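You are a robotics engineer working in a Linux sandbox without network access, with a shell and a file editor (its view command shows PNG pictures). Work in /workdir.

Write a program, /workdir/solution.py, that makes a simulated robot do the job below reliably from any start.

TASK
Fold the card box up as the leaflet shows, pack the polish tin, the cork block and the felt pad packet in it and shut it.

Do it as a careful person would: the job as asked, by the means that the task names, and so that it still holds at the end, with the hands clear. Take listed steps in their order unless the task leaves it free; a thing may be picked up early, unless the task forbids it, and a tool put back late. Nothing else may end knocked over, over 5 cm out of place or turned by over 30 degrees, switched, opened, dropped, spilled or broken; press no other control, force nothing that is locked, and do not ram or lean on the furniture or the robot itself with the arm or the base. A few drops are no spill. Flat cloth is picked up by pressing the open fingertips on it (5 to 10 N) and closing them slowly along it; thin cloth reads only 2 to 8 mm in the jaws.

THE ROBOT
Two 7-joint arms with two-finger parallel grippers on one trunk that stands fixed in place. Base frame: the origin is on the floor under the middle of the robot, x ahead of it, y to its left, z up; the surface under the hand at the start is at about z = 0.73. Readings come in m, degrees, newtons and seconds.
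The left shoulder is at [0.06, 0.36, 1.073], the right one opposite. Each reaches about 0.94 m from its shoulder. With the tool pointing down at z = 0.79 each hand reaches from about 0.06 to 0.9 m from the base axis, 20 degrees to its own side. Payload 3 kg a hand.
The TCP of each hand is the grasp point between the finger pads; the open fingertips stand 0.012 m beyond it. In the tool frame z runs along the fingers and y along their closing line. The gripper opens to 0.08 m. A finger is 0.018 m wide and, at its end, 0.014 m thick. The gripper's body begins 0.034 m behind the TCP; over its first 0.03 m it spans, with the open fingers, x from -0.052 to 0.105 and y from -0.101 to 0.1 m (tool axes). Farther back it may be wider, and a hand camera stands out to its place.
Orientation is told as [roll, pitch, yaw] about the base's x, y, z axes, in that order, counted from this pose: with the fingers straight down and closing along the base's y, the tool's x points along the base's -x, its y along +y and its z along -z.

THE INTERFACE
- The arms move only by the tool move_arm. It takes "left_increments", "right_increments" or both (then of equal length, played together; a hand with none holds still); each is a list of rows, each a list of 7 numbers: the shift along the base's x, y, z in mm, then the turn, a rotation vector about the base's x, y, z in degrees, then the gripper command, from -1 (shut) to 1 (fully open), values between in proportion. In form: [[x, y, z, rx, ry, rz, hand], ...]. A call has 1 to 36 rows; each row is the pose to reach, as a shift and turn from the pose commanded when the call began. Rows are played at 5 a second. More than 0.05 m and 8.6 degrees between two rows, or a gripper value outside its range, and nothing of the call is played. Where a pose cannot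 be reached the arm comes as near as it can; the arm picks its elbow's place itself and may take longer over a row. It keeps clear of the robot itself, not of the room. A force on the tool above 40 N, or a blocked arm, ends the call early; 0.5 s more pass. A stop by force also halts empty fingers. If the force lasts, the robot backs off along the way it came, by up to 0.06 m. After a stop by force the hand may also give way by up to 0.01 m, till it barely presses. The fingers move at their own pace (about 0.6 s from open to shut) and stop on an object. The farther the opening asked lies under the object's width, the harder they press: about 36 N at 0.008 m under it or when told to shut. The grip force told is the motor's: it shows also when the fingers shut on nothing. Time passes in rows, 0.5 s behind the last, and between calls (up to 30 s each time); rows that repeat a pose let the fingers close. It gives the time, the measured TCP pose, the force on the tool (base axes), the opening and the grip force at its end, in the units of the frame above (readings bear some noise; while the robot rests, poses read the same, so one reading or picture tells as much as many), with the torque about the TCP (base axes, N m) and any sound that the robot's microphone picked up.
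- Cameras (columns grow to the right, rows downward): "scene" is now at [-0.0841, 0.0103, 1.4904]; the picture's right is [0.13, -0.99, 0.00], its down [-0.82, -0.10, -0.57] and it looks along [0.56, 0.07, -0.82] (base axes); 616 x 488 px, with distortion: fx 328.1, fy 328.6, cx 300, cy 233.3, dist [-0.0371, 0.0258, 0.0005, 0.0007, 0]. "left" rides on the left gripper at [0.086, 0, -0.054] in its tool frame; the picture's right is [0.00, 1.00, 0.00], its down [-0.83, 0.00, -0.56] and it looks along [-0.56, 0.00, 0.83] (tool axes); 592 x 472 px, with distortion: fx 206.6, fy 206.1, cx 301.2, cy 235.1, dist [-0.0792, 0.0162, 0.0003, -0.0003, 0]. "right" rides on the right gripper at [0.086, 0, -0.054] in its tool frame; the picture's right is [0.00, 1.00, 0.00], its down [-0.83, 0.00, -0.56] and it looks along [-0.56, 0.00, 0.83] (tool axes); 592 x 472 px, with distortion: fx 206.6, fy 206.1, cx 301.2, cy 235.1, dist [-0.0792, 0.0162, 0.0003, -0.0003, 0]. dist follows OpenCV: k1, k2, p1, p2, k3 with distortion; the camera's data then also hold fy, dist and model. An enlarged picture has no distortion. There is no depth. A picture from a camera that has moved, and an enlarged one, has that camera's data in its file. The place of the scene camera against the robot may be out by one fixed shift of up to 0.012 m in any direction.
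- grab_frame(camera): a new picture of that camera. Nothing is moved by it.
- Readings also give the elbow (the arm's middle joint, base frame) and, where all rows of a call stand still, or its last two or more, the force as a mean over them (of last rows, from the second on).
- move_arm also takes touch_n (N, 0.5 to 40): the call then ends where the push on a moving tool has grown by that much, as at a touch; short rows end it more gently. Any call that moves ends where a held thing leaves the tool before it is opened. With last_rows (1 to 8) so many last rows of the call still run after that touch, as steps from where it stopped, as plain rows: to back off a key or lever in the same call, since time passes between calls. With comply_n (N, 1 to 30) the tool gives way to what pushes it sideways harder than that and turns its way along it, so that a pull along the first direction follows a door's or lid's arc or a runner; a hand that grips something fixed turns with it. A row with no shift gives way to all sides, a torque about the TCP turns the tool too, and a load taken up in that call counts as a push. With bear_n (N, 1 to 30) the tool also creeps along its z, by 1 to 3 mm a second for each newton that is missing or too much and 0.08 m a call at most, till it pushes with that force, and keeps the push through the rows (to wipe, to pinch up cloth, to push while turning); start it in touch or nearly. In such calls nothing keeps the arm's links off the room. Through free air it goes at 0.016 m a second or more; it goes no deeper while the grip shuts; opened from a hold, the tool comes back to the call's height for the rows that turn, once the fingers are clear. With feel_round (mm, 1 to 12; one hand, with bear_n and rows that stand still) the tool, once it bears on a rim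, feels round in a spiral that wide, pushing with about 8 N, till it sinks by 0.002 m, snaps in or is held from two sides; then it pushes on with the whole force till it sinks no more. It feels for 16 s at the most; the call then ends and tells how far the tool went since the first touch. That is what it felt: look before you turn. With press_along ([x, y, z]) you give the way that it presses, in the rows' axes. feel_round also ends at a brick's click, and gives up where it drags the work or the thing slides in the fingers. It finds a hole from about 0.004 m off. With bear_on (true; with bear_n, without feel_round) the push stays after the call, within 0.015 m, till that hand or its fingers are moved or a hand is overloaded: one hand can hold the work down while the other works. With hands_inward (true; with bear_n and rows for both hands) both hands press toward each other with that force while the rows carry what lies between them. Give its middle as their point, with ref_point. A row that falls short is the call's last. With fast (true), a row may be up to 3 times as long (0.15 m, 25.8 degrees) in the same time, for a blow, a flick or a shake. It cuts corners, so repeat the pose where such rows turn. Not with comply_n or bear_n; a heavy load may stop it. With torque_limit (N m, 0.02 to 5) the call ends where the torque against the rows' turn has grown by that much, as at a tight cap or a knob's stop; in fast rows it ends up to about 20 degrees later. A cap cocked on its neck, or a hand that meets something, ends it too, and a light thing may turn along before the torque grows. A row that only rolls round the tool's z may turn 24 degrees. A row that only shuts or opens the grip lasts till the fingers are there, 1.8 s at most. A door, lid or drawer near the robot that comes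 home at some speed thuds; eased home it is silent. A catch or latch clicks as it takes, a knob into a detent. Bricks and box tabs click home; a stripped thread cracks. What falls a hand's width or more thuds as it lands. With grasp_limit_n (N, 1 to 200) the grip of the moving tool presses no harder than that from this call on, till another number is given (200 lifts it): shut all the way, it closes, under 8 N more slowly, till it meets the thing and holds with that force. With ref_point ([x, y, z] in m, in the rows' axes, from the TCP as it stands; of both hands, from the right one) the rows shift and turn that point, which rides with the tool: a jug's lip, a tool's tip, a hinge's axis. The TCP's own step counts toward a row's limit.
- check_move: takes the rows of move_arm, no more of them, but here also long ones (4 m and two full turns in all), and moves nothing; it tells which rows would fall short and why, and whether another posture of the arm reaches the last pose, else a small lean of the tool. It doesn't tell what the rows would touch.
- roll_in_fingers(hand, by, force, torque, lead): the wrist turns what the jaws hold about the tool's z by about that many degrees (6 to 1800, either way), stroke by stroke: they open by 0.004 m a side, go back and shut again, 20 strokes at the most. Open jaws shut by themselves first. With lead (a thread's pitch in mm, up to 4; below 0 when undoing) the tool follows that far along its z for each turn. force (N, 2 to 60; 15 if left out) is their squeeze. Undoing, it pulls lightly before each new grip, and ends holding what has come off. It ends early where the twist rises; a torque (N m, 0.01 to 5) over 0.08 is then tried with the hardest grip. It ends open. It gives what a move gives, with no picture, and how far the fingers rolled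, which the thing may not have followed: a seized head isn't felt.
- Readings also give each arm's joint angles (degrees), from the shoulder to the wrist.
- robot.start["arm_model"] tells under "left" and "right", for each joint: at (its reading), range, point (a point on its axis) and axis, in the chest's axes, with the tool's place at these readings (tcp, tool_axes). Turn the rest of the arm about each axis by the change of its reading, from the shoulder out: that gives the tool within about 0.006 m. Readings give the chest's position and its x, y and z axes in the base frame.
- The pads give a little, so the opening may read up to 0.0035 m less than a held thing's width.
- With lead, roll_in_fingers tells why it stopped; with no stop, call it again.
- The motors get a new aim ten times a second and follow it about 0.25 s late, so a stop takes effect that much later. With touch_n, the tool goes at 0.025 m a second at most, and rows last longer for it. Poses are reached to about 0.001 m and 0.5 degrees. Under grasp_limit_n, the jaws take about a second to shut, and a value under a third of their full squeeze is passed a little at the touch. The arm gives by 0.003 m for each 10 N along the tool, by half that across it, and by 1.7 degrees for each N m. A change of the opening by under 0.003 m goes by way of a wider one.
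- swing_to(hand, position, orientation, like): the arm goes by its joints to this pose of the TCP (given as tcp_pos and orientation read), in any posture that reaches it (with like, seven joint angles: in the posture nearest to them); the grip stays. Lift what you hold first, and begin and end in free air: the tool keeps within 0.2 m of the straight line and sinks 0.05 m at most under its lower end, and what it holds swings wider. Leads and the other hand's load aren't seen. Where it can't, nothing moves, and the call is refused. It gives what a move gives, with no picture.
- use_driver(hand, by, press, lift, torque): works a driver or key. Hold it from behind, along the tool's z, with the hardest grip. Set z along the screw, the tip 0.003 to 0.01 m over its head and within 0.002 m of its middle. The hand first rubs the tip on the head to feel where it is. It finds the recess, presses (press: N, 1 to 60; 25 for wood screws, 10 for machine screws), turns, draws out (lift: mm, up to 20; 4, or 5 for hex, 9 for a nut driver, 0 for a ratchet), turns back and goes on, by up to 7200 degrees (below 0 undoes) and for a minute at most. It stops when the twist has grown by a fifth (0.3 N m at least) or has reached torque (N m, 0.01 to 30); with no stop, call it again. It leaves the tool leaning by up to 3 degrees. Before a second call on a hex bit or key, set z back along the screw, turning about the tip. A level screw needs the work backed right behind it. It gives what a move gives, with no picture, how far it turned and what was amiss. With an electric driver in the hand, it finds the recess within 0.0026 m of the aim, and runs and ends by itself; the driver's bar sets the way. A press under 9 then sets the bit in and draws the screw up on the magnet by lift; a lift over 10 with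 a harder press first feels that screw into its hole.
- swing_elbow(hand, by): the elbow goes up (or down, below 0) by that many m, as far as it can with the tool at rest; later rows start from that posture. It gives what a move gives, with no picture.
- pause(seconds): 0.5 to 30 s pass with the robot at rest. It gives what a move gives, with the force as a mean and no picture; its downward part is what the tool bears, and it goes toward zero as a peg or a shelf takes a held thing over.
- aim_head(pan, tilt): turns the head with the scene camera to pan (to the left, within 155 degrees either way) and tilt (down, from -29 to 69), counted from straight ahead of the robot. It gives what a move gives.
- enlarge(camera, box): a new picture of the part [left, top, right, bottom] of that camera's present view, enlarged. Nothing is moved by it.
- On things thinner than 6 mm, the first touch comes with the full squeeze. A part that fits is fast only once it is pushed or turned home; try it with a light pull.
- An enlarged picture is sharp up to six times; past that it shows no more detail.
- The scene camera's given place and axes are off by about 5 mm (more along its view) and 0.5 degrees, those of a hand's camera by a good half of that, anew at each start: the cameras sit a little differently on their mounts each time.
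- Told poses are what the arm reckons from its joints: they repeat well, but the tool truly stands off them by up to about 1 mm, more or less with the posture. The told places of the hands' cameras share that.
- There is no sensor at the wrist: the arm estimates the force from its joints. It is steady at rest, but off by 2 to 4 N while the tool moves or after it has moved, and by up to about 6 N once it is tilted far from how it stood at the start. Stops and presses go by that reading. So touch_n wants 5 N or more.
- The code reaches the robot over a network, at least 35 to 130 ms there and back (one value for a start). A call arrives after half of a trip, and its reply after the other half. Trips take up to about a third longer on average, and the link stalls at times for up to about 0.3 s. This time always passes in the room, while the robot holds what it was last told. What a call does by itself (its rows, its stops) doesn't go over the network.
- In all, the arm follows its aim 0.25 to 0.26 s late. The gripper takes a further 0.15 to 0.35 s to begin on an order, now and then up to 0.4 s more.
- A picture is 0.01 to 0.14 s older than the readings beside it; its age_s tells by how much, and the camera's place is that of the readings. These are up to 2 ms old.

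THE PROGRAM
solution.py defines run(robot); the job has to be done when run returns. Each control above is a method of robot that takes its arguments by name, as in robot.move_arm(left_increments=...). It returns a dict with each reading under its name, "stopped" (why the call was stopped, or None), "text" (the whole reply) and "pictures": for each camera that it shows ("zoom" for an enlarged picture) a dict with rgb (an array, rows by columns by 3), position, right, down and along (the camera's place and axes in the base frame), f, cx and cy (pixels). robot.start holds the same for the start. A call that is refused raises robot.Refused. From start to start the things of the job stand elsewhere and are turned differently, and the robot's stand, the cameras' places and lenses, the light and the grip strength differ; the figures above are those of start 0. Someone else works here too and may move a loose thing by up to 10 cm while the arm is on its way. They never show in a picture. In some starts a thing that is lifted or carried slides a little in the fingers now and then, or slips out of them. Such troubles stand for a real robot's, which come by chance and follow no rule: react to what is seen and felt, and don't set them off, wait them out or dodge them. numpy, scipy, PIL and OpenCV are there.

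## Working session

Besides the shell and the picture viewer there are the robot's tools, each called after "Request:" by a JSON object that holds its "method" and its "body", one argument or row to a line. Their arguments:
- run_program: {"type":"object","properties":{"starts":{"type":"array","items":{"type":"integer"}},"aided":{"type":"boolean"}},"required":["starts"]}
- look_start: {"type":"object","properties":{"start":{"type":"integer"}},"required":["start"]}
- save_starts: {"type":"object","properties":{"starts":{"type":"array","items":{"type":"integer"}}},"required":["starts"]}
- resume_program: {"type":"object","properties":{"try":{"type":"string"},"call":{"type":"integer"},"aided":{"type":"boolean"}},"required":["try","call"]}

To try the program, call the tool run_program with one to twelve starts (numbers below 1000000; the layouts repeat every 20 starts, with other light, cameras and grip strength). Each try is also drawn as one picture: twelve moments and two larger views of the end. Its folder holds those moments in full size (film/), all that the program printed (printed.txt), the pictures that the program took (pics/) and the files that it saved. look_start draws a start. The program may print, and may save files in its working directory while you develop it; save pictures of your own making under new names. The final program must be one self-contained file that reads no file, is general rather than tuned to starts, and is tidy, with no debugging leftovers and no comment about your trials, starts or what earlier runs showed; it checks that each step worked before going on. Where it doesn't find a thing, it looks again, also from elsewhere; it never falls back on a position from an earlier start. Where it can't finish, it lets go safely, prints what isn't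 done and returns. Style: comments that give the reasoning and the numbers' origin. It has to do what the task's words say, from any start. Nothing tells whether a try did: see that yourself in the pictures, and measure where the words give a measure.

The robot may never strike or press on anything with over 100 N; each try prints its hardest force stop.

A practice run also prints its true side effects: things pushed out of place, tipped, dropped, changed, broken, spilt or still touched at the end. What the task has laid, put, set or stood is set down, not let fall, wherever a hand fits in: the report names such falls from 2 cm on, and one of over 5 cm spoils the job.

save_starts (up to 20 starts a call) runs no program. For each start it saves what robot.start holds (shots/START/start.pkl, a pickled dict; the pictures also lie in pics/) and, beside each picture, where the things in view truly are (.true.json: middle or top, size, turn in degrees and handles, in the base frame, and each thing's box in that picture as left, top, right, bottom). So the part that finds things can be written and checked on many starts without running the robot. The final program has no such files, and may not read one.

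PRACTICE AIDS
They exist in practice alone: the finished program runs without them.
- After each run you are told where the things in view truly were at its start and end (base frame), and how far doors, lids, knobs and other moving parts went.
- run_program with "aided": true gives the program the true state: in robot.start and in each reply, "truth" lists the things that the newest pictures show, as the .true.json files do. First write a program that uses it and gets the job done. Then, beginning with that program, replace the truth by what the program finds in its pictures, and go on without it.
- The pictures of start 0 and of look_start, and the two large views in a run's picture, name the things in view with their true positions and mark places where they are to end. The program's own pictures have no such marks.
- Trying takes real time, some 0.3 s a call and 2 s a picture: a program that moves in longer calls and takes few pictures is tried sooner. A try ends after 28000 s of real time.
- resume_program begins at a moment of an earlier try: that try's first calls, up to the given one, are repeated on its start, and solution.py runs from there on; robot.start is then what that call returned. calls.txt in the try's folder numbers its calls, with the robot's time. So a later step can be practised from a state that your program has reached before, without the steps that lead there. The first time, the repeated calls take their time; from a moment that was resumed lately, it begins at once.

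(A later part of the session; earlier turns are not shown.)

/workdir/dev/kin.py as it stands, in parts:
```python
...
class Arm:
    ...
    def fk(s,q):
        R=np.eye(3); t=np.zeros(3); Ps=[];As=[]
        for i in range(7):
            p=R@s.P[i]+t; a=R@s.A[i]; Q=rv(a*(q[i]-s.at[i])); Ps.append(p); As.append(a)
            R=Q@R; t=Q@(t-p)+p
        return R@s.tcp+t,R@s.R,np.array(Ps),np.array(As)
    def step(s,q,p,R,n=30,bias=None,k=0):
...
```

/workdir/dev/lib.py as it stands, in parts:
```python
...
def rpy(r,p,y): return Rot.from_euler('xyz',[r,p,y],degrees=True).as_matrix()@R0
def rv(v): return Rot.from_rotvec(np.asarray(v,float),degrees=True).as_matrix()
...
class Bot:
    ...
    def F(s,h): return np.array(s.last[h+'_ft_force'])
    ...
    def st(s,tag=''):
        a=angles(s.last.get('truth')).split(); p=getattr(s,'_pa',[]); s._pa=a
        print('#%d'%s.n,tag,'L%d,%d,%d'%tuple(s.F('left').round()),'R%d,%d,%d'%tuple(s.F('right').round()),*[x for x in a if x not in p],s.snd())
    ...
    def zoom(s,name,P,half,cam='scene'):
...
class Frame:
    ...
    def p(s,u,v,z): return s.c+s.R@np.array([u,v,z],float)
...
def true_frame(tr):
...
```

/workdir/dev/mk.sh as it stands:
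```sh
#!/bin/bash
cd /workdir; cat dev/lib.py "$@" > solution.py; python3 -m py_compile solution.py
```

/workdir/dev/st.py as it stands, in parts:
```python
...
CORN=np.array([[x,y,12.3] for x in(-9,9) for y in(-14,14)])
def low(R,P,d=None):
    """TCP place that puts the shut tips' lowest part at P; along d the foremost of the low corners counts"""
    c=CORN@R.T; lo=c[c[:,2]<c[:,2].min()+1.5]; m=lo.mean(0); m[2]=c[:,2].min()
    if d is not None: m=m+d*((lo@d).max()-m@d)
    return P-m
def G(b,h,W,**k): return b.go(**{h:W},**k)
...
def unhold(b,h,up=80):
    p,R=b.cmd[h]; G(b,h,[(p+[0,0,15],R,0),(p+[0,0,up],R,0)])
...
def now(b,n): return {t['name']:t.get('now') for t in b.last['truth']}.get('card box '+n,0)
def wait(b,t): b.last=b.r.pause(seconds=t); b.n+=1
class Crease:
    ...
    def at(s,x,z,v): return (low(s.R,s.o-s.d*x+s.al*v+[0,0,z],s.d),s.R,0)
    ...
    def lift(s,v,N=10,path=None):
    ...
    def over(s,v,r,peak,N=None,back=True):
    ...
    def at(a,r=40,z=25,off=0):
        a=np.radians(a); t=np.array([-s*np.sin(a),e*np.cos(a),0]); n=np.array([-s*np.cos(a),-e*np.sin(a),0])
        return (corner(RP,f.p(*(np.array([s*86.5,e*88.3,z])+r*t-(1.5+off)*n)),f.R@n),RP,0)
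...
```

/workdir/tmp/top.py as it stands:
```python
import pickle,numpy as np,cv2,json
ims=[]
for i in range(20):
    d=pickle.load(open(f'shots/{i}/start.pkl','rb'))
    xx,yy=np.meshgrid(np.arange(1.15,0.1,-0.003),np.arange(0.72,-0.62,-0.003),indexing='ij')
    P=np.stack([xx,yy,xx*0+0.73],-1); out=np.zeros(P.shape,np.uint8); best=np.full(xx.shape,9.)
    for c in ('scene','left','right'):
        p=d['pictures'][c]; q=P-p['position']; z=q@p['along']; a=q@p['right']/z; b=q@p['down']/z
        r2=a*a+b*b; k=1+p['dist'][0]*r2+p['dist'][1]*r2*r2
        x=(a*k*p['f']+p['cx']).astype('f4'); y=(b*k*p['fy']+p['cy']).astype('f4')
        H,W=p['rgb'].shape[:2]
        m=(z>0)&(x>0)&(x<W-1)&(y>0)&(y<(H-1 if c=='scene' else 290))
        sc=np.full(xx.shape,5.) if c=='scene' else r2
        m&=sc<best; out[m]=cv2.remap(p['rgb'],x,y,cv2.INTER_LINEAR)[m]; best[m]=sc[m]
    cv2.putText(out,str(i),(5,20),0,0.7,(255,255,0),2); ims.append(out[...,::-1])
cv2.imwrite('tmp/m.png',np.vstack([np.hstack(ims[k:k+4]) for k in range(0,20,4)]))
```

View /workdir/start0/pics/000_scene.png

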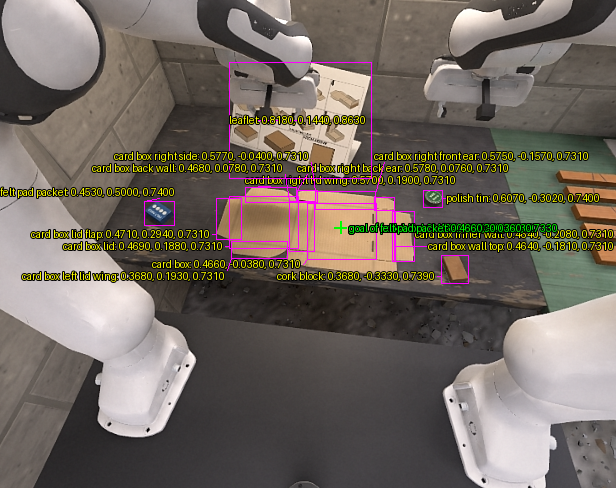

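```bash
cd /workdir && tail -30 runs/023_start18/printed.txt; tail -8 runs/023_start18/calls.txt | cut -c1-200; python3 -c "
import json
for t in json.load(open('shots/18/pics/000_scene.true.json'))['things']: print(t)
" | cut -c1-420
```

```text
[-56.5, 68.8, 77.6, 140.8, 23.2, 7.2, -21.8]
STOP stopped in row 2 (left hand): the arm was blocked (forearm on something outside); the commanded pose is now the measured one
#20 50 L0,0,2 R2,-2,3 wt=88 bw=61 
#22 rel L1,0,1 R3,0,2 520,22,731 y2 t0 Rbe=85 Lbe=86 fw=89 bw=21 lid=-1 
STOP stopped in row 3 (left hand): the arm was blocked; the commanded pose is now the measured one
#31 hold L0,0,2 R-4,-2,25 520,26,759 t17 bw=17 
#34 edge -2.4 F 8.8 pen 2.6 z 1.9 L9,0,2 R-5,-1,25 521,26,759 Rw=2 
#35 lift L9,2,1 R-4,0,24 522,27,759 Rw=30 
#37 rel L1,1,2 R-4,0,24 Rw=11 
#38 top L4,2,-2 R-3,0,23 Rw=51 
#40 peak L0,1,7 R-4,-1,24 Rw=145 
#41 held L0,1,6 R-4,-1,24 Rw=146 
#42 rel L2,0,1 R-4,-1,24 Rw=84 
#48 hold L0,0,2 R3,1,24 523,23,753 y3 t14 bw=14 
#51 edge -0.3 F 13.7 pen 4.7 z 0.6 L-14,5,4 R4,0,24 523,23,754 
#52 lift L-12,5,1 R7,-1,23 522,22,754 y2 Lw=28 
#54 rel L1,1,2 R7,-1,23 Lw=10 
#55 top L-4,-1,-1 R7,-1,23 Lw=48 
#57 peak L2,0,7 R6,-1,23 Lw=144 
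#58 held L2,0,7 R6,-1,23 Lw=145 
#59 rel L-1,1,2 R5,-4,25 Lw=83 
#65 hold L-1,0,2 R-2,-3,25 519,16,754 
#71 edge -11.7 F 4.6 pen 3.6 z 3.0 L0,5,5 R-2,-4,24 
#72 lift L-1,1,1 R-2,-3,24 
#74 rel L-3,0,7 R-2,-3,24 
#75 top L1,0,1 R-2,-3,24 
#77 peak L1,0,0 R-2,-4,26 
#78 held L0,0,0 R-1,-3,24 
#79 rel L0,0,1 R-1,-3,24 
#81 done L0,0,0 R2,0,3 518,12,731 t0 Lfe=90 bw=17 lid=-1 
177 340.6 s move_arm
178 344.3 s move_arm
179 348.9 s pause
180 351.6 s move_arm
181 354.2 s move_arm
182 358.3 s move_arm
183 358.3 s grab_frame
184 358.4 s enlarge
{'name': 'card box', 'centre': [0.617, -0.029, 0.731], 'size': [0.173, 0.183, 0.003], 'yaw': 1.0, 'tilt': 0, 'foot_top_z': [0.73, 0.733], 'box': [280, 224, 406, 308]}
{'name': 'polish tin', 'centre': [0.541, -0.353, 0.74], 'size': [0.054, 0.054, 0.02], 'yaw': 129.0, 'tilt': 0, 'foot_top_z': [0.73, 0.75], 'box': [393, 386, 431, 425]}
{'name': 'card box inside', 'top': [0.617, -0.027, 0.733], 'size': [0.146, 0.146], 'yaw': 1.0}
{'name': 'cork block', 'centre': [0.659, -0.32, 0.739], 'size': [0.07, 0.044, 0.019], 'yaw': 30.0, 'tilt': 0, 'foot_top_z': [0.73, 0.749], 'box': [438, 336, 480, 384]}
{'name': 'felt pad packet', 'centre': [0.55, 0.424, 0.74], 'size': [0.066, 0.046, 0.02], 'yaw': 58.0, 'tilt': 0, 'foot_top_z': [0.73, 0.75], 'box': [214, 151, 238, 171]}
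{'name': 'card box lid', 'centre': [0.612, 0.198, 0.731], 'moves': 'turns', 'axis': [1.0, 0.02, 0.0], 'pivot': [0.614, 0.111, 0.731], 'now': 0.0, 'shut_open': [90.0, 0.0], 'box': [239, 175, 340, 235]}
{'name': 'card box right lid wing', 'centre': [0.713, 0.203, 0.731], 'handles': [[0.726, 0.214, 0.731]], 'moves': 'turns', 'axis': [0.02, -1.0, 0.0], 'pivot': [0.694, 0.199, 0.731], 'now': 0.0, 'shut_open': [90.0, 0.0], 'box': [304, 175, 343, 211]}
{'name': 'card box left lid wing', 'centre': [0.511, 0.199, 0.731], 'handles': [[0.498, 0.209, 0.731]], 'moves': 'turns', 'axis': [-0.02, 1.0, 0.0], 'pivot': [0.53, 0.196, 0.731], 'now': 0.0, 'shut_open': [90.0, 0.0], 'box': [228, 196, 271, 235]}
{'name': 'card box back wall', 'centre': [0.615, 0.087, 0.731], 'moves': 'turns', 'axis': [1.0, 0.02, 0.0], 'pivot': [0.615, 0.063, 0.731], 'now': -0.0, 'shut_open': [90.0, 0.0], 'box': [270, 212, 354, 249]}
{'name': 'card box lid flap', 'centre': [0.61, 0.303, 0.731], 'handles': [[0.61, 0.316, 0.731]], 'moves': 'turns', 'axis': [1.0, 0.02, 0.0], 'pivot': [0.61, 0.284, 0.731], 'now': 0.0, 'shut_open': [90.0, 0.0], 'box': [240, 169, 300, 193]}
{'name': 'card box right back ear', 'centre': [0.725, 0.089, 0.731], 'handles': [[0.72, 0.109, 0.731]], 'moves': 'turns', 'axis': [1.0, 0.02, 0.0], 'pivot': [0.726, 0.062, 0.731], 'now': 0.0, 'shut_open': [90.0, 0.0], 'box': [342, 207, 372, 224]}
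{'name': 'card box left back ear', 'centre': [0.504, 0.084, 0.731], 'handles': [[0.513, 0.105, 0.731]], 'moves': 'turns', 'axis': [1.0, 0.02, 0.0], 'pivot': [0.504, 0.057, 0.731], 'now': 0.0, 'shut_open': [90.0, 0.0], 'box': [254, 235, 280, 257]}
{'name': 'card box inner wall', 'centre': [0.621, -0.199, 0.731], 'handles': [[0.621, -0.214, 0.731]], 'moves': 'turns', 'axis': [-1.0, -0.02, 0.0], 'pivot': [0.62, -0.175, 0.731], 'now': 0.0, 'shut_open': [90.0, 0.0], 'box': [346, 294, 440, 347]}
{'name': 'leaflet', 'centre': [0.875, 0.05, 0.863], 'size': [0.42, 0.193, 0.265], 'yaw': -80.0, 'tilt': 0, 'foot_top_z': [0.73, 0.995], 'box': [330, 84, 523, 275]}
{'name': 'card box wall top', 'centre': [0.62, -0.172, 0.731], 'moves': 'turns', 'axis': [-1.0, -0.02, 0.0], 'pivot': [0.62, -0.168, 0.731], 'now': -0.0, 'shut_open': [90.0, 0.0], 'box': [344, 292, 423, 329]}
{'name': 'card box front wall', 'centre': [0.62, -0.144, 0.731], 'moves': 'turns', 'axis': [-1.0, -0.02, 0.0], 'pivot': [0.619, -0.12, 0.731], 'now': -0.0, 'shut_open': [90.0, 0.0], 'box': [327, 276, 423, 327]}
```

View /workdir/runs/023_start18/film.png

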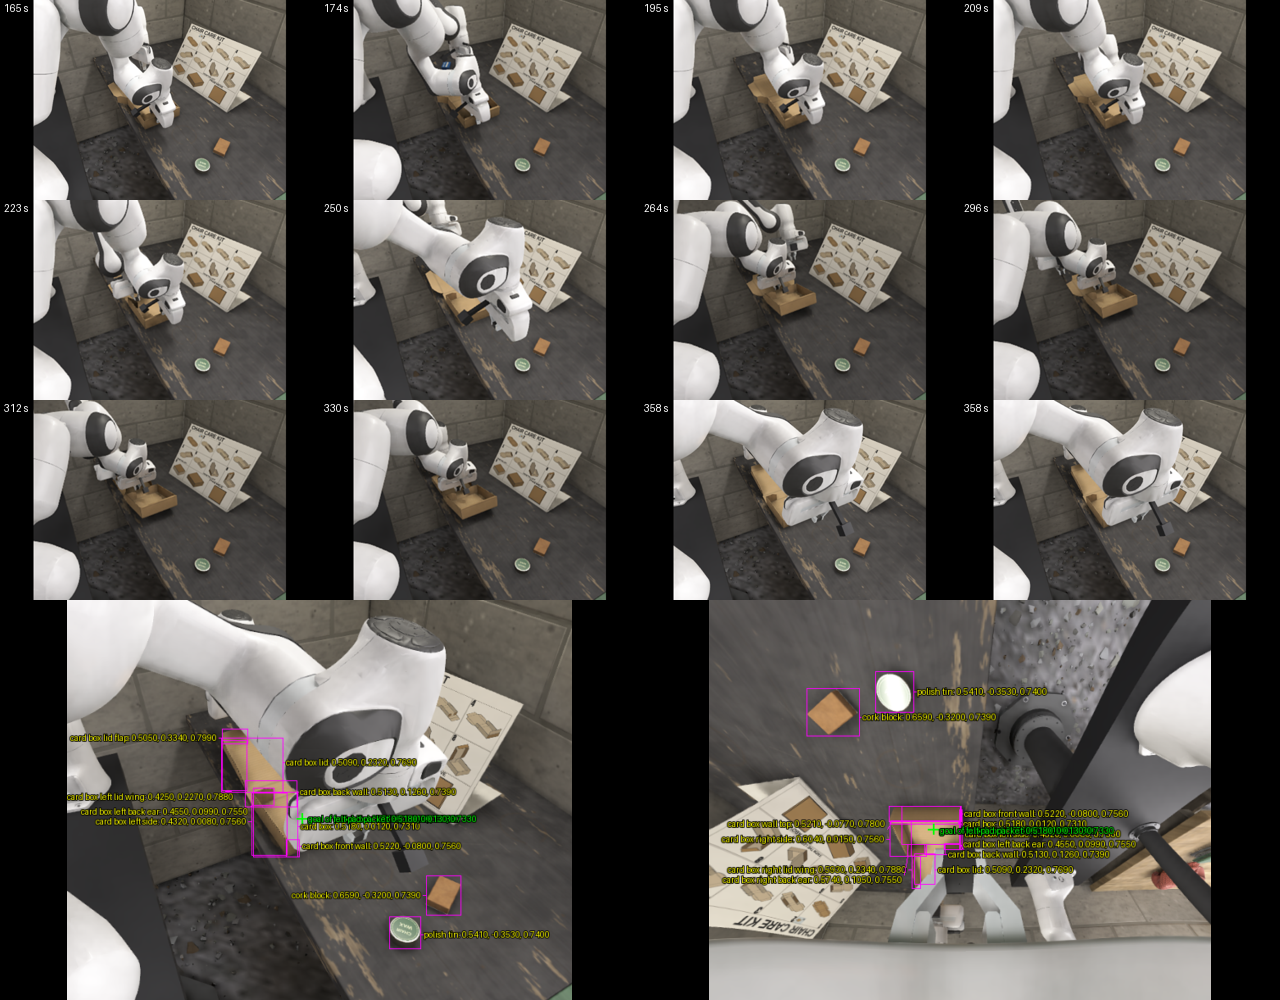

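```bash
cd /workdir && cat > tmp/k1.py <<'E'
import sys; sys.path.insert(0,'dev')
from kin import *
def lean(f,yaw,lu,lv): return f.R@rv([0,lu,0])@rv([-lv,0,0])@rpy(0,0,yaw)
for h in('left','right'):
  a=Arm(h)
  for cx,cy,yaw in ((430,0,0),(560,0,0),(500,0,30),(500,-100,0),(500,0,-30)):
    for lu in (0,-30):
      f=Frame((cx,cy),yaw)
      def tray(an):
        Q=f.R@rv([-an,0,0])@f.R.T; o=f.p(0,91.6,1.5); return o+Q@(f.p(0,-88.2,38)-o),Q@lean(f,0,lu,0)
      q=a.at.copy(); p0,Q0,_,_=a.fk(q); p1,Q1=tray(0)
      for t in np.linspace(0,1,10): q,e,P=a.step(q,p0+(p1-p0)*t,rv(Rot.from_matrix(Q1@Q0.T).as_rotvec(degrees=True)*t)@Q0)
      for an in range(0,93,4): q,e,P=a.step(q,*tray(an))
      print(h,cx,cy,yaw,lu,q.round(),round(e),'elbow',P[3].round(),'wrist',P[4].round())
E
python3 tmp/k1.py; python3 -c "
import pickle;d=pickle.load(open('shots/18/start.pkl','rb'));print(d['left_joint angles'],d['right_joint angles'],d['arm_model']['left'])"
```

```text
left 430 0 0 0 [-90.  99.  62. 155. -15.  23. -14.] 0 elbow [133. 667. 988.] wrist [345. 342. 924.]
left 430 0 0 -30 [-81.  99.  47. 163. -50. -26.   7.] 7 elbow [166. 651. 968.] wrist [252. 275. 893.]
left 560 0 0 0 [-70.  89.  73. 131.  16.  32. -30.] 0 elbow [ 240.  632. 1053.] wrist [484. 343. 947.]
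left 560 0 0 -30 [-73.  99.  60. 140. -59. -15.  27.] 23 elbow [219. 631. 983.] wrist [396. 299. 871.]
left 500 0 30 0 [-74.  99.  49. 160. -52. -32.  10.] 2 elbow [204. 634. 970.] wrist [255. 254. 887.]
left 500 0 30 -30 [ 87.  47. -31. 174.  25. -33. 119.] 261 elbow [ 115.   83. 1237.] wrist [169. 287. 906.]
left 500 -100 0 0 [-64.  99.  72. 140.   5.  13. -25.] 3 elbow [267. 601. 999.] wrist [422. 245. 942.]
left 500 -100 0 -30 [-53.  99.  61. 145. -41. -33.  12.] 11 elbow [303. 559. 984.] wrist [328. 179. 887.]
left 500 0 -30 0 [-44.  68.  58. 104.  29.  76. -36.] 0 elbow [ 330.  526. 1152.] wrist [610. 333. 955.]
left 500 0 -30 -30 [ -33.   77.   44.   89. -130.  -33.  119.] 119 elbow [ 360.  488. 1087.] wrist [632. 352. 839.]
right 430 0 0 0 [ 83.  94. -66.  30.  -1. 143.  22.] 53 elbow [ 172.  -58. 1017.] wrist [325. 296. 942.]
right 430 0 0 -30 [ 50.  73.  41.  61. -96. 141.  47.] 0 elbow [ 223.  -79. 1106.] wrist [274. 286. 969.]
right 560 0 0 0 [ 81.  93. -68.  40.  -1. 130.  18.] 116 elbow [ 186.  -63. 1025.] wrist [412. 247. 938.]
right 560 0 0 -30 [ 69.  99. -77.  11.  -5. 118.  13.] 20 elbow [ 246. -100. 1005.] wrist [377. 265. 946.]
right 500 0 30 0 [ 79.  62. -12.  69. -54. 116.  45.] 0 elbow [ 139.  -53. 1150.] wrist [274. 266. 964.]
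right 500 0 30 -30 [134.  99. -77. 108.   4.  55.  12.] 0 elbow [ -99.  -83. 1005.] wrist [210. 146. 923.]
right 500 -100 0 0 [ 64.  80. -15.  36. -46. 138.  37.] 0 elbow [ 224.  -79. 1047.] wrist [430. 243. 955.]
right 500 -100 0 -30 [ 98.  66. -48.  89. -34.  90.  36.] 0 elbow [  79.  -44. 1153.] wrist [335. 180. 957.]
right 500 0 -30 0 [ 61.  89. -42.  24.  -1. 159.  40.] 177 elbow [ 260. -108. 1018.] wrist [493. 204. 965.]
right 500 0 -30 -30 [ 65.  98. -71.  11.  -1. 142.  17.] 104 elbow [ 263. -114. 1001.] wrist [423. 240. 945.]
[11.5, 7.2, 5.9, 114.9, -0.9, 57.9, 17.7] [0.0, -0.4, -0.5, 123.4, 0.0, 57.1, -0.5] {'at': [11.45, 7.24, 5.88, 114.87, -0.86, 57.95, 17.73], 'range': [[-164.0, 164.0], [-99.0, 99.0], [-164.0, 164.0], [6.0, 174.0], [-164.0, 164.0], [-33.0, 179.0], [-209.0, 119.0]], 'point': [[0.06, 0.36, 0.0], [0.06, 0.36, 0.0], [0.099, 0.3521, 0.3135], [0.1771, 0.3276, 0.3031], [0.5291, 0.2163, 0.1692], [0.5291, 0.2163, 0.1692], [0.6129, 0.1895, 0.0621]], 'axis': [[0.0, 0.0, -1.0], [0.1985, 0.9801, 0.0], [-0.1235, 0.025, -0.992], [0.2971, 0.9548, -0.0129], [-0.8071, 0.2583, 0.531], [0.3047, 0.9524, -0.0002], [0.0004, 0.0001, 1.0]], 'slides': [False, False, False, False, False, False, False], 'tcp': [0.6129, 0.1895, -0.0379], 'tool_axes': [[-1.0, 0.0003, 0.0004], [0.0003, 1.0, -0.0001], [-0.0004, -0.0001, -1.0]]}
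```

```bash
cd /workdir
cat > dev/cl.py <<'E'
def side_pt(f,lam,v,z,s,u=0):
    """left hand, leaning lam outward: its finger's inner side, s from the tip, at (v,z)"""
    R=lean(f,-90,0,lam); return (f.p(u,v,z)-R@[-9,0,12.3-s],R,0)
def chain(al,be,ga,r,off=1.5):
    p=np.array([91.6,1.5]); a=0
    for L,d in ((48,al),(173,be),(999,ga)):
        a+=np.radians(d); t=np.array([np.cos(a),np.sin(a)]); p=p+min(r,L)*t; r-=L
        if r<=0: break
    return p+off*np.array([t[1],-t[0]])
def hold_front(b,f,N=20):
    R=lean(f,90,0,-35); h='right'
    G(b,h,[(low(R,f.p(0,-120,110)),R,0),(low(R,f.p(0,-89.5,70)),R,0),(low(R,f.p(0,-89.5,56)),R,0)]); F0=b.F(h); p=low(R,f.p(0,-89.5,53-N/2.2))
    for i in range(3):
        G(b,h,[(p,R,0)],step=3); e=np.array([0,0,N])-b.F(h)
        if np.abs(e).max()<2.5: break
        p=p-e/[3.3,3.3,2.6]
    b.st('holdfront')
def back_wall(b):
    f=true_frame(b.last['truth']); h='left'; hold_front(b,f)
    G(b,h,[side_pt(f,0,362,120,0),side_pt(f,0,362,8,0)]); G(b,h,[side_pt(f,0,360,.6,0),side_pt(f,0,353,.6,0),side_pt(f,0,349,.6,0)],step=3); b.st('edge')
    def e(al,lam,s,pen): return side_pt(f,lam,*chain(al,.82*al,.15*al,260.4-pen,0),s)
    up=[e(1,0,1,3.5),e(2.5,2,1,4),e(5,10,1,5),e(8,20,3,5),e(12,30,10,5),e(17,40,20,4),e(25,40,20,2)]
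    G(b,h,up[:4],step=10); b.st('lift'); G(b,h,up[4:],step=15); b.st('lift2')
    t=[side_pt(f,40,*chain(al,be,ga,r),0) for al,be,ga,r in((30,24,2,238),(38,30,2,232),(46,36,0,212),(52,38,0,170),(61,33,0,120),(75,22,0,70),(88,0,0,38),(96,0,0,35))]
    for k in ((0,3),(3,5),(5,6),(6,8)):
        G(b,h,t[k[0]:k[1]],step=20); b.st('t%d'%k[1])
    G(b,h,t[-2::-1]+[e(25,40,20,2),e(18,40,20,2)]); p,R=b.cmd[h]; G(b,h,[(p+f.R@[0,50,0],R,0)]); b.st('back'); print(b.last['left_joint angles'])
    unhold(b,'right',60)
def lid_frame(b):
    T={t['name']:t for t in b.last['truth']}; l=T['card box lid']; y=np.degrees(np.arctan2(l['axis'][1],l['axis'][0]))
    return Frame(np.array(l['pivot'])*1000-rv([0,0,y])@[0,139.6,0],y)
def lid_pt(f,a0,b0,k,r=60):
    """point of the lid while the box rocks back by k"""
    if k<=a0: return chain(a0-k,b0,0,48+r,-1.5)
    a=np.radians(b0-(k-a0)); return np.array([139.6+r*np.cos(a),3+r*np.sin(a)])
def lid_down(b):
    f=true_frame(b.last['truth']); h='right'; a0,b0=now(b,'back wall'),now(b,'lid'); print(a0,b0)
    def w(k,up=0):
        R=lean(f,90,0,-12-max(0,a0+b0-k-20)/2); v,z=lid_pt(f,a0,b0,k); c=CORN@R.T; n=f.R@rv([a0+b0-k,0,0])@[0,0,1]; m=c[np.argsort(c@n)[:2]].mean(0)
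        return (f.p(0,v,z+up)-m,R,0)
    G(b,h,[(f.p(0,0,170),w(-15)[1],0),w(-15)]); G(b,h,[w(k) for k in np.linspace(0,a0+b0,8)],step=12); b.st('down')
    R=b.cmd[h][1]; p=b.cmd[h][0]-[0,0,10]
    G(b,h,[(p,R,0)],step=3); b.st('press'); return [w(k) for k in np.linspace(a0+b0,-10,8)]
def bear(b,h,N,pre):
    p,R=b.cmd[h]
    for i in range(3):
        e=pre+[0,0,N]-b.F(h)
        if np.abs(e).max()<2.5: break
        p=p-e/[3.3,3.3,2.6]; G(b,h,[(p,R,0)],step=3)
def wings(b,pw=150,pf=176):
    H,h='right','left'; back=lid_down(b)
    for s in (1,-1):
        f=lid_frame(b); bear(b,H,25,f.R@[-s*4,0,0]); b.st('hold'); f=lid_frame(b)
        c=Crease(b,h,lean(f,-90,0,22),f.p(s*82,270,0),f.R@[-s,0,0],f.R@[0,1,0],40)
        G(b,h,[c.at(50,90,30)])
        c.lift(0); G(b,h,[c.at(48,20,0),c.at(48,4,0)]); c.over(0,30,pw)
        G(b,h,[c.at(25,90,30)])
    f=lid_frame(b); bear(b,H,25,f.R@[0,-3,0]); f=lid_frame(b); c=Crease(b,h,lean(f,-90,0,0),f.p(0,312.5,0),f.R@[0,-1,0],f.R@[1,0,0],39.5)
    G(b,h,[c.at(50,90,-40)])
    c.lift(-40); G(b,h,[c.at(48,20,-40),c.at(48,4,-40)]); c.over(-40,28,pf)
    G(b,h,[(f.p(0,400,150),c.R,0)]); G(b,H,back+[(f.p(0,0,170),back[-1][1],0),(f.p(0,-150,170),back[-1][1],0)],step=15); b.st('done'); print(b.last['left_joint angles'],b.last['right_joint angles'])
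def shut(b,A=90):
    f=true_frame(b.last['truth']); h='left'; a0,b0=now(b,'back wall'),now(b,'lid'); hold_front(b,f)
    def ab(th):
        al=min(A,a0+(th-a0-b0)*.56); return al,th-al
    def e(th): return side_pt(f,40,*chain(*ab(th),0,221,1.5),20)
    def t(th,r,lam=40): return side_pt(f,lam,*chain(*ab(th),0,48+r),0)
    p,R,_=e(20); G(b,h,[(p+f.R@[0,50,30],R,0),(p,R,0)])
    G(b,h,[e(30),e(40),e(50),t(60,150),t(70,148),t(80,145),t(90,140),t(100,135),t(110,130),t(120,125)],step=20); b.st('120')
    for th in (135,145,153):
        G(b,h,[t(th-5,120,35),t(th,120,35)],step=10); b.st(th)
    b.zoom('c153',f.p(0,0,50),150)
    p,R=b.cmd['right']; G(b,'right',[(p+[0,0,14],R,0),(p+f.R@[0,-80,50],R,0)]); b.st('free')
    for th in (160,164,168,172,176,180,183):
        R=lean(f,-90,0,20); v,z=chain(*ab(th),0,48+125); G(b,h,[(f.p(0,v,z)-R@[-9 if th<160 else 9,0,12.3],R,0)],step=5); b.st(th)
        if th in(168,180): b.zoom('c%d'%th,f.p(0,0,50),150)
    wait(b,4); p,R=b.cmd[h]; G(b,h,[(p+[0,0,20],R,0)],step=3); b.st('up'); G(b,h,[(p+f.R@[0,100,150],R,0)]); wait(b,3); b.zoom('cend',f.p(0,0,50),150); b.last['truth']=b.truth; b.st('end')
def run(robot):
    b=Bot(robot); b.g={'left':-1,'right':-1}
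    back_wall(b); wings(b); shut(b)
E
dev/mk.sh dev/st.py dev/cl.py
```

```text
(no output)
```

Request:
{"method": "resume_program", "body": {
  "try": "023_start18",
  "call": 115,
  "aided": true
}}

```text
start 18: the program crashed; ended at 327 s after 51 calls; force stops 0; side effects: none; picture: runs/025_start18/film.png
truly, at the start (base frame, m): card box middle [0.617, -0.029, 0.731], turned 1.0 degrees; polish tin middle [0.541, -0.353, 0.74], turned 129.0 degrees; card box inside top [0.617, -0.027, 0.733], turned 1.0 degrees; cork block middle [0.659, -0.32, 0.739], turned 30.0 degrees; felt pad packet middle [0.55, 0.424, 0.74], turned 58.0 degrees; card box lid middle [0.612, 0.198, 0.731], turned to 0.0 degrees (shut 90.0, open 0.0); card box right lid wing middle [0.713, 0.203, 0.731], turned to 0.0 degrees (shut 90.0, open 0.0); card box left lid wing middle [0.511, 0.199, 0.731], turned to 0.0 degrees (shut 90.0, open 0.0); card box back wall middle [0.615, 0.087, 0.731], turned to -0.0 degrees (shut 90.0, open 0.0); card box lid flap middle [0.61, 0.303, 0.731], turned to 0.0 degrees (shut 90.0, open 0.0); card box right back ear middle [0.725, 0.089, 0.731], turned to 0.0 degrees (shut 90.0, open 0.0); card box left back ear middle [0.504, 0.084, 0.731], turned to 0.0 degrees (shut 90.0, open 0.0); card box inner wall middle [0.621, -0.199, 0.731], turned to 0.0 degrees (shut 90.0, open 0.0); leaflet middle [0.875, 0.05, 0.863], turned -80.0 degrees; card box wall top middle [0.62, -0.172, 0.731], turned to -0.0 degrees (shut 90.0, open 0.0); card box front wall middle [0.62, -0.144, 0.731], turned to -0.0 degrees (shut 90.0, open 0.0)
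truly, at the end (base frame, m): card box middle [0.528, -0.001, 0.732], turned 0.0 degrees; polish tin middle [0.541, -0.353, 0.74], turned 129.0 degrees; card box inside top [0.528, 0.001, 0.734], turned 0.0 degrees; cork block middle [0.659, -0.32, 0.739], turned 30.0 degrees; felt pad packet middle [0.55, 0.424, 0.74], turned 58.0 degrees; card box lid middle [0.526, 0.226, 0.731], turned to 1.2 degrees (shut 90.0, open 0.0); card box back wall middle [0.527, 0.115, 0.732], turned to -1.6 degrees (shut 90.0, open 0.0); card box right lid wing middle [0.61, 0.23, 0.75], turned to 84.5 degrees (shut 90.0, open 0.0); card box left lid wing middle [0.425, 0.228, 0.732], turned to 0.5 degrees (shut 90.0, open 0.0); card box left back ear middle [0.468, 0.089, 0.756], turned to 86.4 degrees (shut 90.0, open 0.0); card box lid flap middle [0.525, 0.331, 0.735], turned to 11.6 degrees (shut 90.0, open 0.0); card box right back ear middle [0.587, 0.09, 0.756], turned to 85.1 degrees (shut 90.0, open 0.0); card box left side middle [0.442, -0.001, 0.756], turned to 90.3 degrees (shut 90.0, open 0.0); card box right side middle [0.614, 0.0, 0.756], turned to 90.1 degrees (shut 90.0, open 0.0); card box inner wall middle [0.529, -0.085, 0.756], turned to 89.6 degrees (shut 90.0, open 0.0); card box wall top middle [0.529, -0.089, 0.78], turned to 89.5 degrees (shut 90.0, open 0.0)
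truly, parts that move: card box lid turns from 90 (shut) to 0 (open) degrees: 0 at the start, -0.5 to 10.2 on the way, 1.2 at the end; card box right lid wing turns from 90 (shut) to 0 (open) degrees: 0 at the start, 0 to 147.1 on the way, 84.5 at the end; card box left lid wing turns from 90 (shut) to 0 (open) degrees: 0 at the start, 0 to 0.5 on the way, 0.5 at the end; card box back wall turns from 90 (shut) to 0 (open) degrees: -0 at the start, -1.6 to -0 on the way, -1.6 at the end; card box lid flap turns from 90 (shut) to 0 (open) degrees: 0 at the start, 0 to 11.6 on the way, 11.6 at the end; card box right back ear turns from 90 (shut) to 0 (open) degrees: 0 at the start, 0 to 85.2 on the way, 85.1 at the end; card box left back ear turns from 90 (shut) to 0 (open) degrees: 0 at the start, 0 to 86.6 on the way, 86.4 at the end; card box inner wall turns from 90 (shut) to 0 (open) degrees: 0 at the start, 0 to 90.9 on the way, 89.6 at the end
now the measured one
STOP stopped in row 9 (left hand): the arm was blocked (arm near the other arm); the commanded pose is now the measured one
STOP stopped in row 2 (left hand): the arm was blocked (arm near the other arm); the commanded pose is now the measured one
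STOP stopped in row 2 (left hand): the arm was blocked (arm near the other arm); the commanded pose is now the measured one
STOP stopped in row 2 (left hand): the arm was blocked (arm near the other arm); the commanded pose is now the measured one
STOP stopped in row 2 (left hand): the arm was blocked (arm near the other arm); the commanded pose is now the measured one
#43 edge 7.5 F -0.8 pen 28.5 z 30.4 L1,1,2 R1,-1,3 527,0,732 
STOP stopped in row 3 (left hand): the arm was blocked (arm near the other arm); the commanded pose is now the measured one
#44 lift L1,1,2 R1,-2,1 
#46 rel L0,0,2 R1,-2,2 
STOP stopped in row 5 (left hand): the arm was blocked (hand on something outside); the commanded pose is now the measured one
#47 top L0,0,1 R1,-1,2 528,-1,732 y1 
#49 peak L-1,0,2 R1,-2,2 
#50 held L-1,0,2 R1,-2,3 
['left hand out of reach, approached as far as the arm can: row 10 (row 10: the arm would meet the other arm; short by 0.008 m and 0.0 degrees)'] [-81.7, 24.8, 77.1, 168.4, -18.2, 7.4, -75.1] [68.6, 58.0, -21.9, 85.2, 46.0, 35.8, -71.0]
Traceback (most recent call last):
  File "solution.py", line 280, in run
    back_wall(b); wings(b); shut(b)
                  ~~~~~^^^
  File "solution.py", line 256, in wings
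    c.lift(0); G(b,h,[c.at(48,20,0),c.at(48,4,0)]); c.over(0,30,pw)
                                                    ~~~~~~^^^^^^^^^
  File "solution.py", line 175, in over
    G(b,h,[s.face(a,r,v,-3) for a in(140,120,100,80)]+[s.at(25,r,v),s.at(25,90,v)],step=15); b.st('rel')
    ~^^^^^^^^^^^^^^^^^^^^^^^^^^^^^^^^^^^^^^^^^^^^^^^^^^^^^^^^^^^^^^^^^^^^^^^^^^^^^^^^^^^^^^
  File "solution.py", line 123, in G
    def G(b,h,W,**k): return b.go(**{h:W},**k)
                             ~~~~^^^^^^^^^^^^^
  File "solution.py", line 70, in go
    if ex: print(ex,s.last['left_joint angles'],s.last['right_joint angles']); raise RuntimeError('short')
                                                                               ^^^^^^^^^^^^^^^^^^^^^^^^^^^
RuntimeError: short
```

```bash
cd /workdir && cut -c1-170 runs/025_start18/printed.txt | head -50
```

```text
#4 holdfront L-1,1,2 R0,-1,19 box 523,2,732 y2 t0 Rs=90 Ls=90 Lfe=90 Rbe=85 Lbe=87 fw=89 wt=88 iw=91 bw=-1 
#6 edge L0,7,1 R2,-2,20 523,1,732 t1 
#7 lift L0,8,3 R1,-5,20 523,-2,731 t0 Lbe=86 fw=90 lid=10 fl=2 
STOP stopped in row 6 (left hand): the arm was blocked (forearm on something outside); the commanded pose is now the measured one
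#8 lift2 L1,0,1 R2,0,2 523,-3,732 fw=89 wt=90 iw=90 lid=2 fl=12 
#9 t3 L-1,2,2 R2,2,2 Rbe=85 
#10 t5 L0,0,2 R1,1,1 
#11 t6 L-1,0,2 R1,1,1 
#12 t8 L-1,1,3 R1,0,1 
STOP stopped in row 2 (left hand): the arm was blocked; the commanded pose is now the measured one
#14 back L0,0,2 R1,-1,3 fl=12 
[-75.8, 30.6, 64.8, 143.8, 22.4, 32.0, -120.7]
0 1.6
#17 down L0,0,2 R0,0,1 
#18 press L0,0,2 R1,2,6 bw=-2 lid=1 
#21 hold L0,0,2 R-5,-3,24 524,-1,732 
#25 edge -2.1 F 9.9 pen 2.9 z 1.9 L10,1,1 R-4,-2,25 Rw=2 
#26 lift L9,3,0 R-4,-2,25 525,-1,732 Rw=32 
#28 rel L0,1,2 R-5,-2,25 Rw=12 
#29 top L4,1,-2 R-4,-1,24 Rw=52 
#31 peak L0,0,8 R-3,-2,24 Rw=146 
#32 held L0,0,7 R-3,-2,24 Rw=147 
#33 rel L0,0,2 R-4,-2,25 Rw=85 
#36 hold L0,1,3 R3,1,24 
STOP stopped in row 4 (left hand): the arm was blocked (arm near the other arm); the commanded pose is now the measured one
STOP stopped in row 9 (left hand): the arm was blocked (arm near the other arm); the commanded pose is now the measured one
STOP stopped in row 2 (left hand): the arm was blocked (arm near the other arm); the commanded pose is now the measured one
STOP stopped in row 2 (left hand): the arm was blocked (arm near the other arm); the commanded pose is now the measured one
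STOP stopped in row 2 (left hand): the arm was blocked (arm near the other arm); the commanded pose is now the measured one
STOP stopped in row 2 (left hand): the arm was blocked (arm near the other arm); the commanded pose is now the measured one
#43 edge 7.5 F -0.8 pen 28.5 z 30.4 L1,1,2 R1,-1,3 527,0,732 
STOP stopped in row 3 (left hand): the arm was blocked (arm near the other arm); the commanded pose is now the measured one
#44 lift L1,1,2 R1,-2,1 
#46 rel L0,0,2 R1,-2,2 
STOP stopped in row 5 (left hand): the arm was blocked (hand on something outside); the commanded pose is now the measured one
#47 top L0,0,1 R1,-1,2 528,-1,732 y1 
#49 peak L-1,0,2 R1,-2,2 
#50 held L-1,0,2 R1,-2,3 
['left hand out of reach, approached as far as the arm can: row 10 (row 10: the arm would meet the other arm; short by 0.008 m and 0.0 degrees)'] [-81.7, 24.8, 77.1, 168.
Traceback (most recent call last):
  File "solution.py", line 280, in run
    back_wall(b); wings(b); shut(b)
                  ~~~~~^^^
  File "solution.py", line 256, in wings
    c.lift(0); G(b,h,[c.at(48,20,0),c.at(48,4,0)]); c.over(0,30,pw)
                                                    ~~~~~~^^^^^^^^^
```

View /workdir/runs/025_start18/film.png

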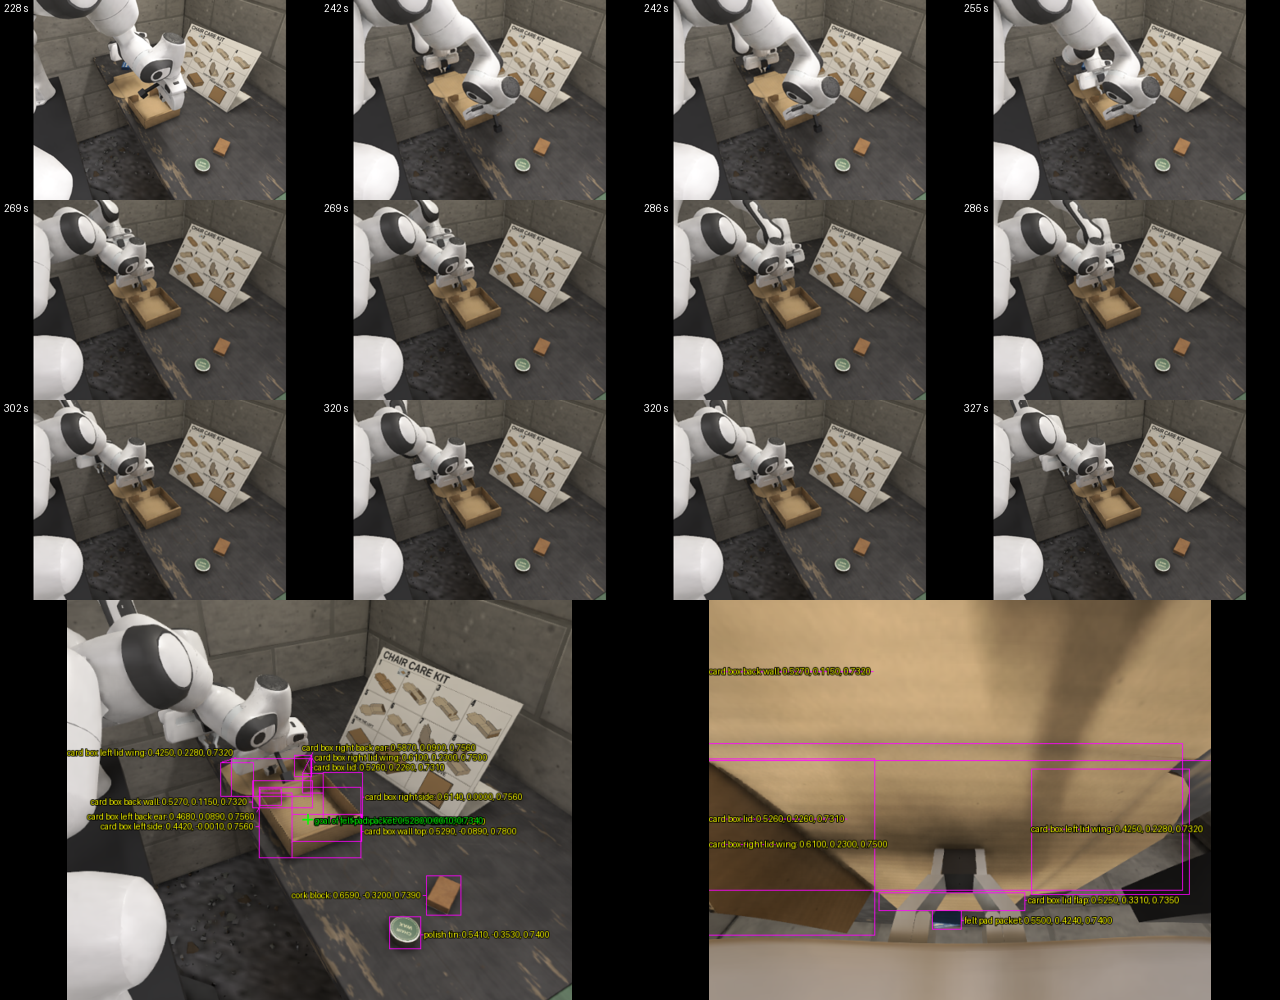

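```bash
cd /workdir && sed -e 's/np.arange(0.72,-0.62,-0.003)/np.arange(0.85,-0.75,-0.004)/; s/np.arange(1.15,0.1,-0.003)/np.arange(1.2,0.1,-0.004)/' tmp/top.py > tmp/top2.py && python3 - <<'E'
s=open('/workdir/tmp/top2.py').read()
s=s.replace("    cv2.putText(out,str(i)","    for y in (0.6,0,-0.6): cv2.line(out,(int((0.85-y)/.004),0),(int((0.85-y)/.004),274),(255,0,0),1)\n    cv2.putText(out,str(i)")
open('/workdir/tmp/top2.py','w').write(s)
E
python3 tmp/top2.py; python3 - <<'E'
import sys; sys.path.insert(0,'/workdir/dev')
from kin import *
a=Arm('left')
for q in ([-75.8, 30.6, 64.8, 143.8, 22.4, 32.0, -120.7],[-81.7, 24.8, 77.1, 168.4, -18.2, 7.4, -75.1],[-56.5, 68.8, 77.6, 140.8, 23.2, 7.2, -21.8]):
    t,R,P,A=a.fk(np.array(q)); print(t,P[3],P[4],P[6])
t,R,P,A=Arm('right').fk(np.array([68.6, 58.0, -21.9, 85.2, 46.0, 35.8, -71.0])); print(t,P[3],P[4],P[6])
E
```

```text
[510.1 341.7 851.3] [ 179.3  526.8 1327.1] [ 430.4  437.2 1038.8] [507.6 405.8 928.1]
[385.4 261.8 827.2] [ 161.1  496.  1352.1] [ 296.4  356.3 1011. ] [383.9 299.  920. ]
[517.1  52.  914.7] [ 293.3  566.5 1170.8] [ 429.9  230.3 1020.7] [514.4 145.  951.4]
[517.8 204.6 746.4] [ 201.2  -83.9 1175.5] [434.5 127.2 940.5] [517.2 182.  843.8]
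```

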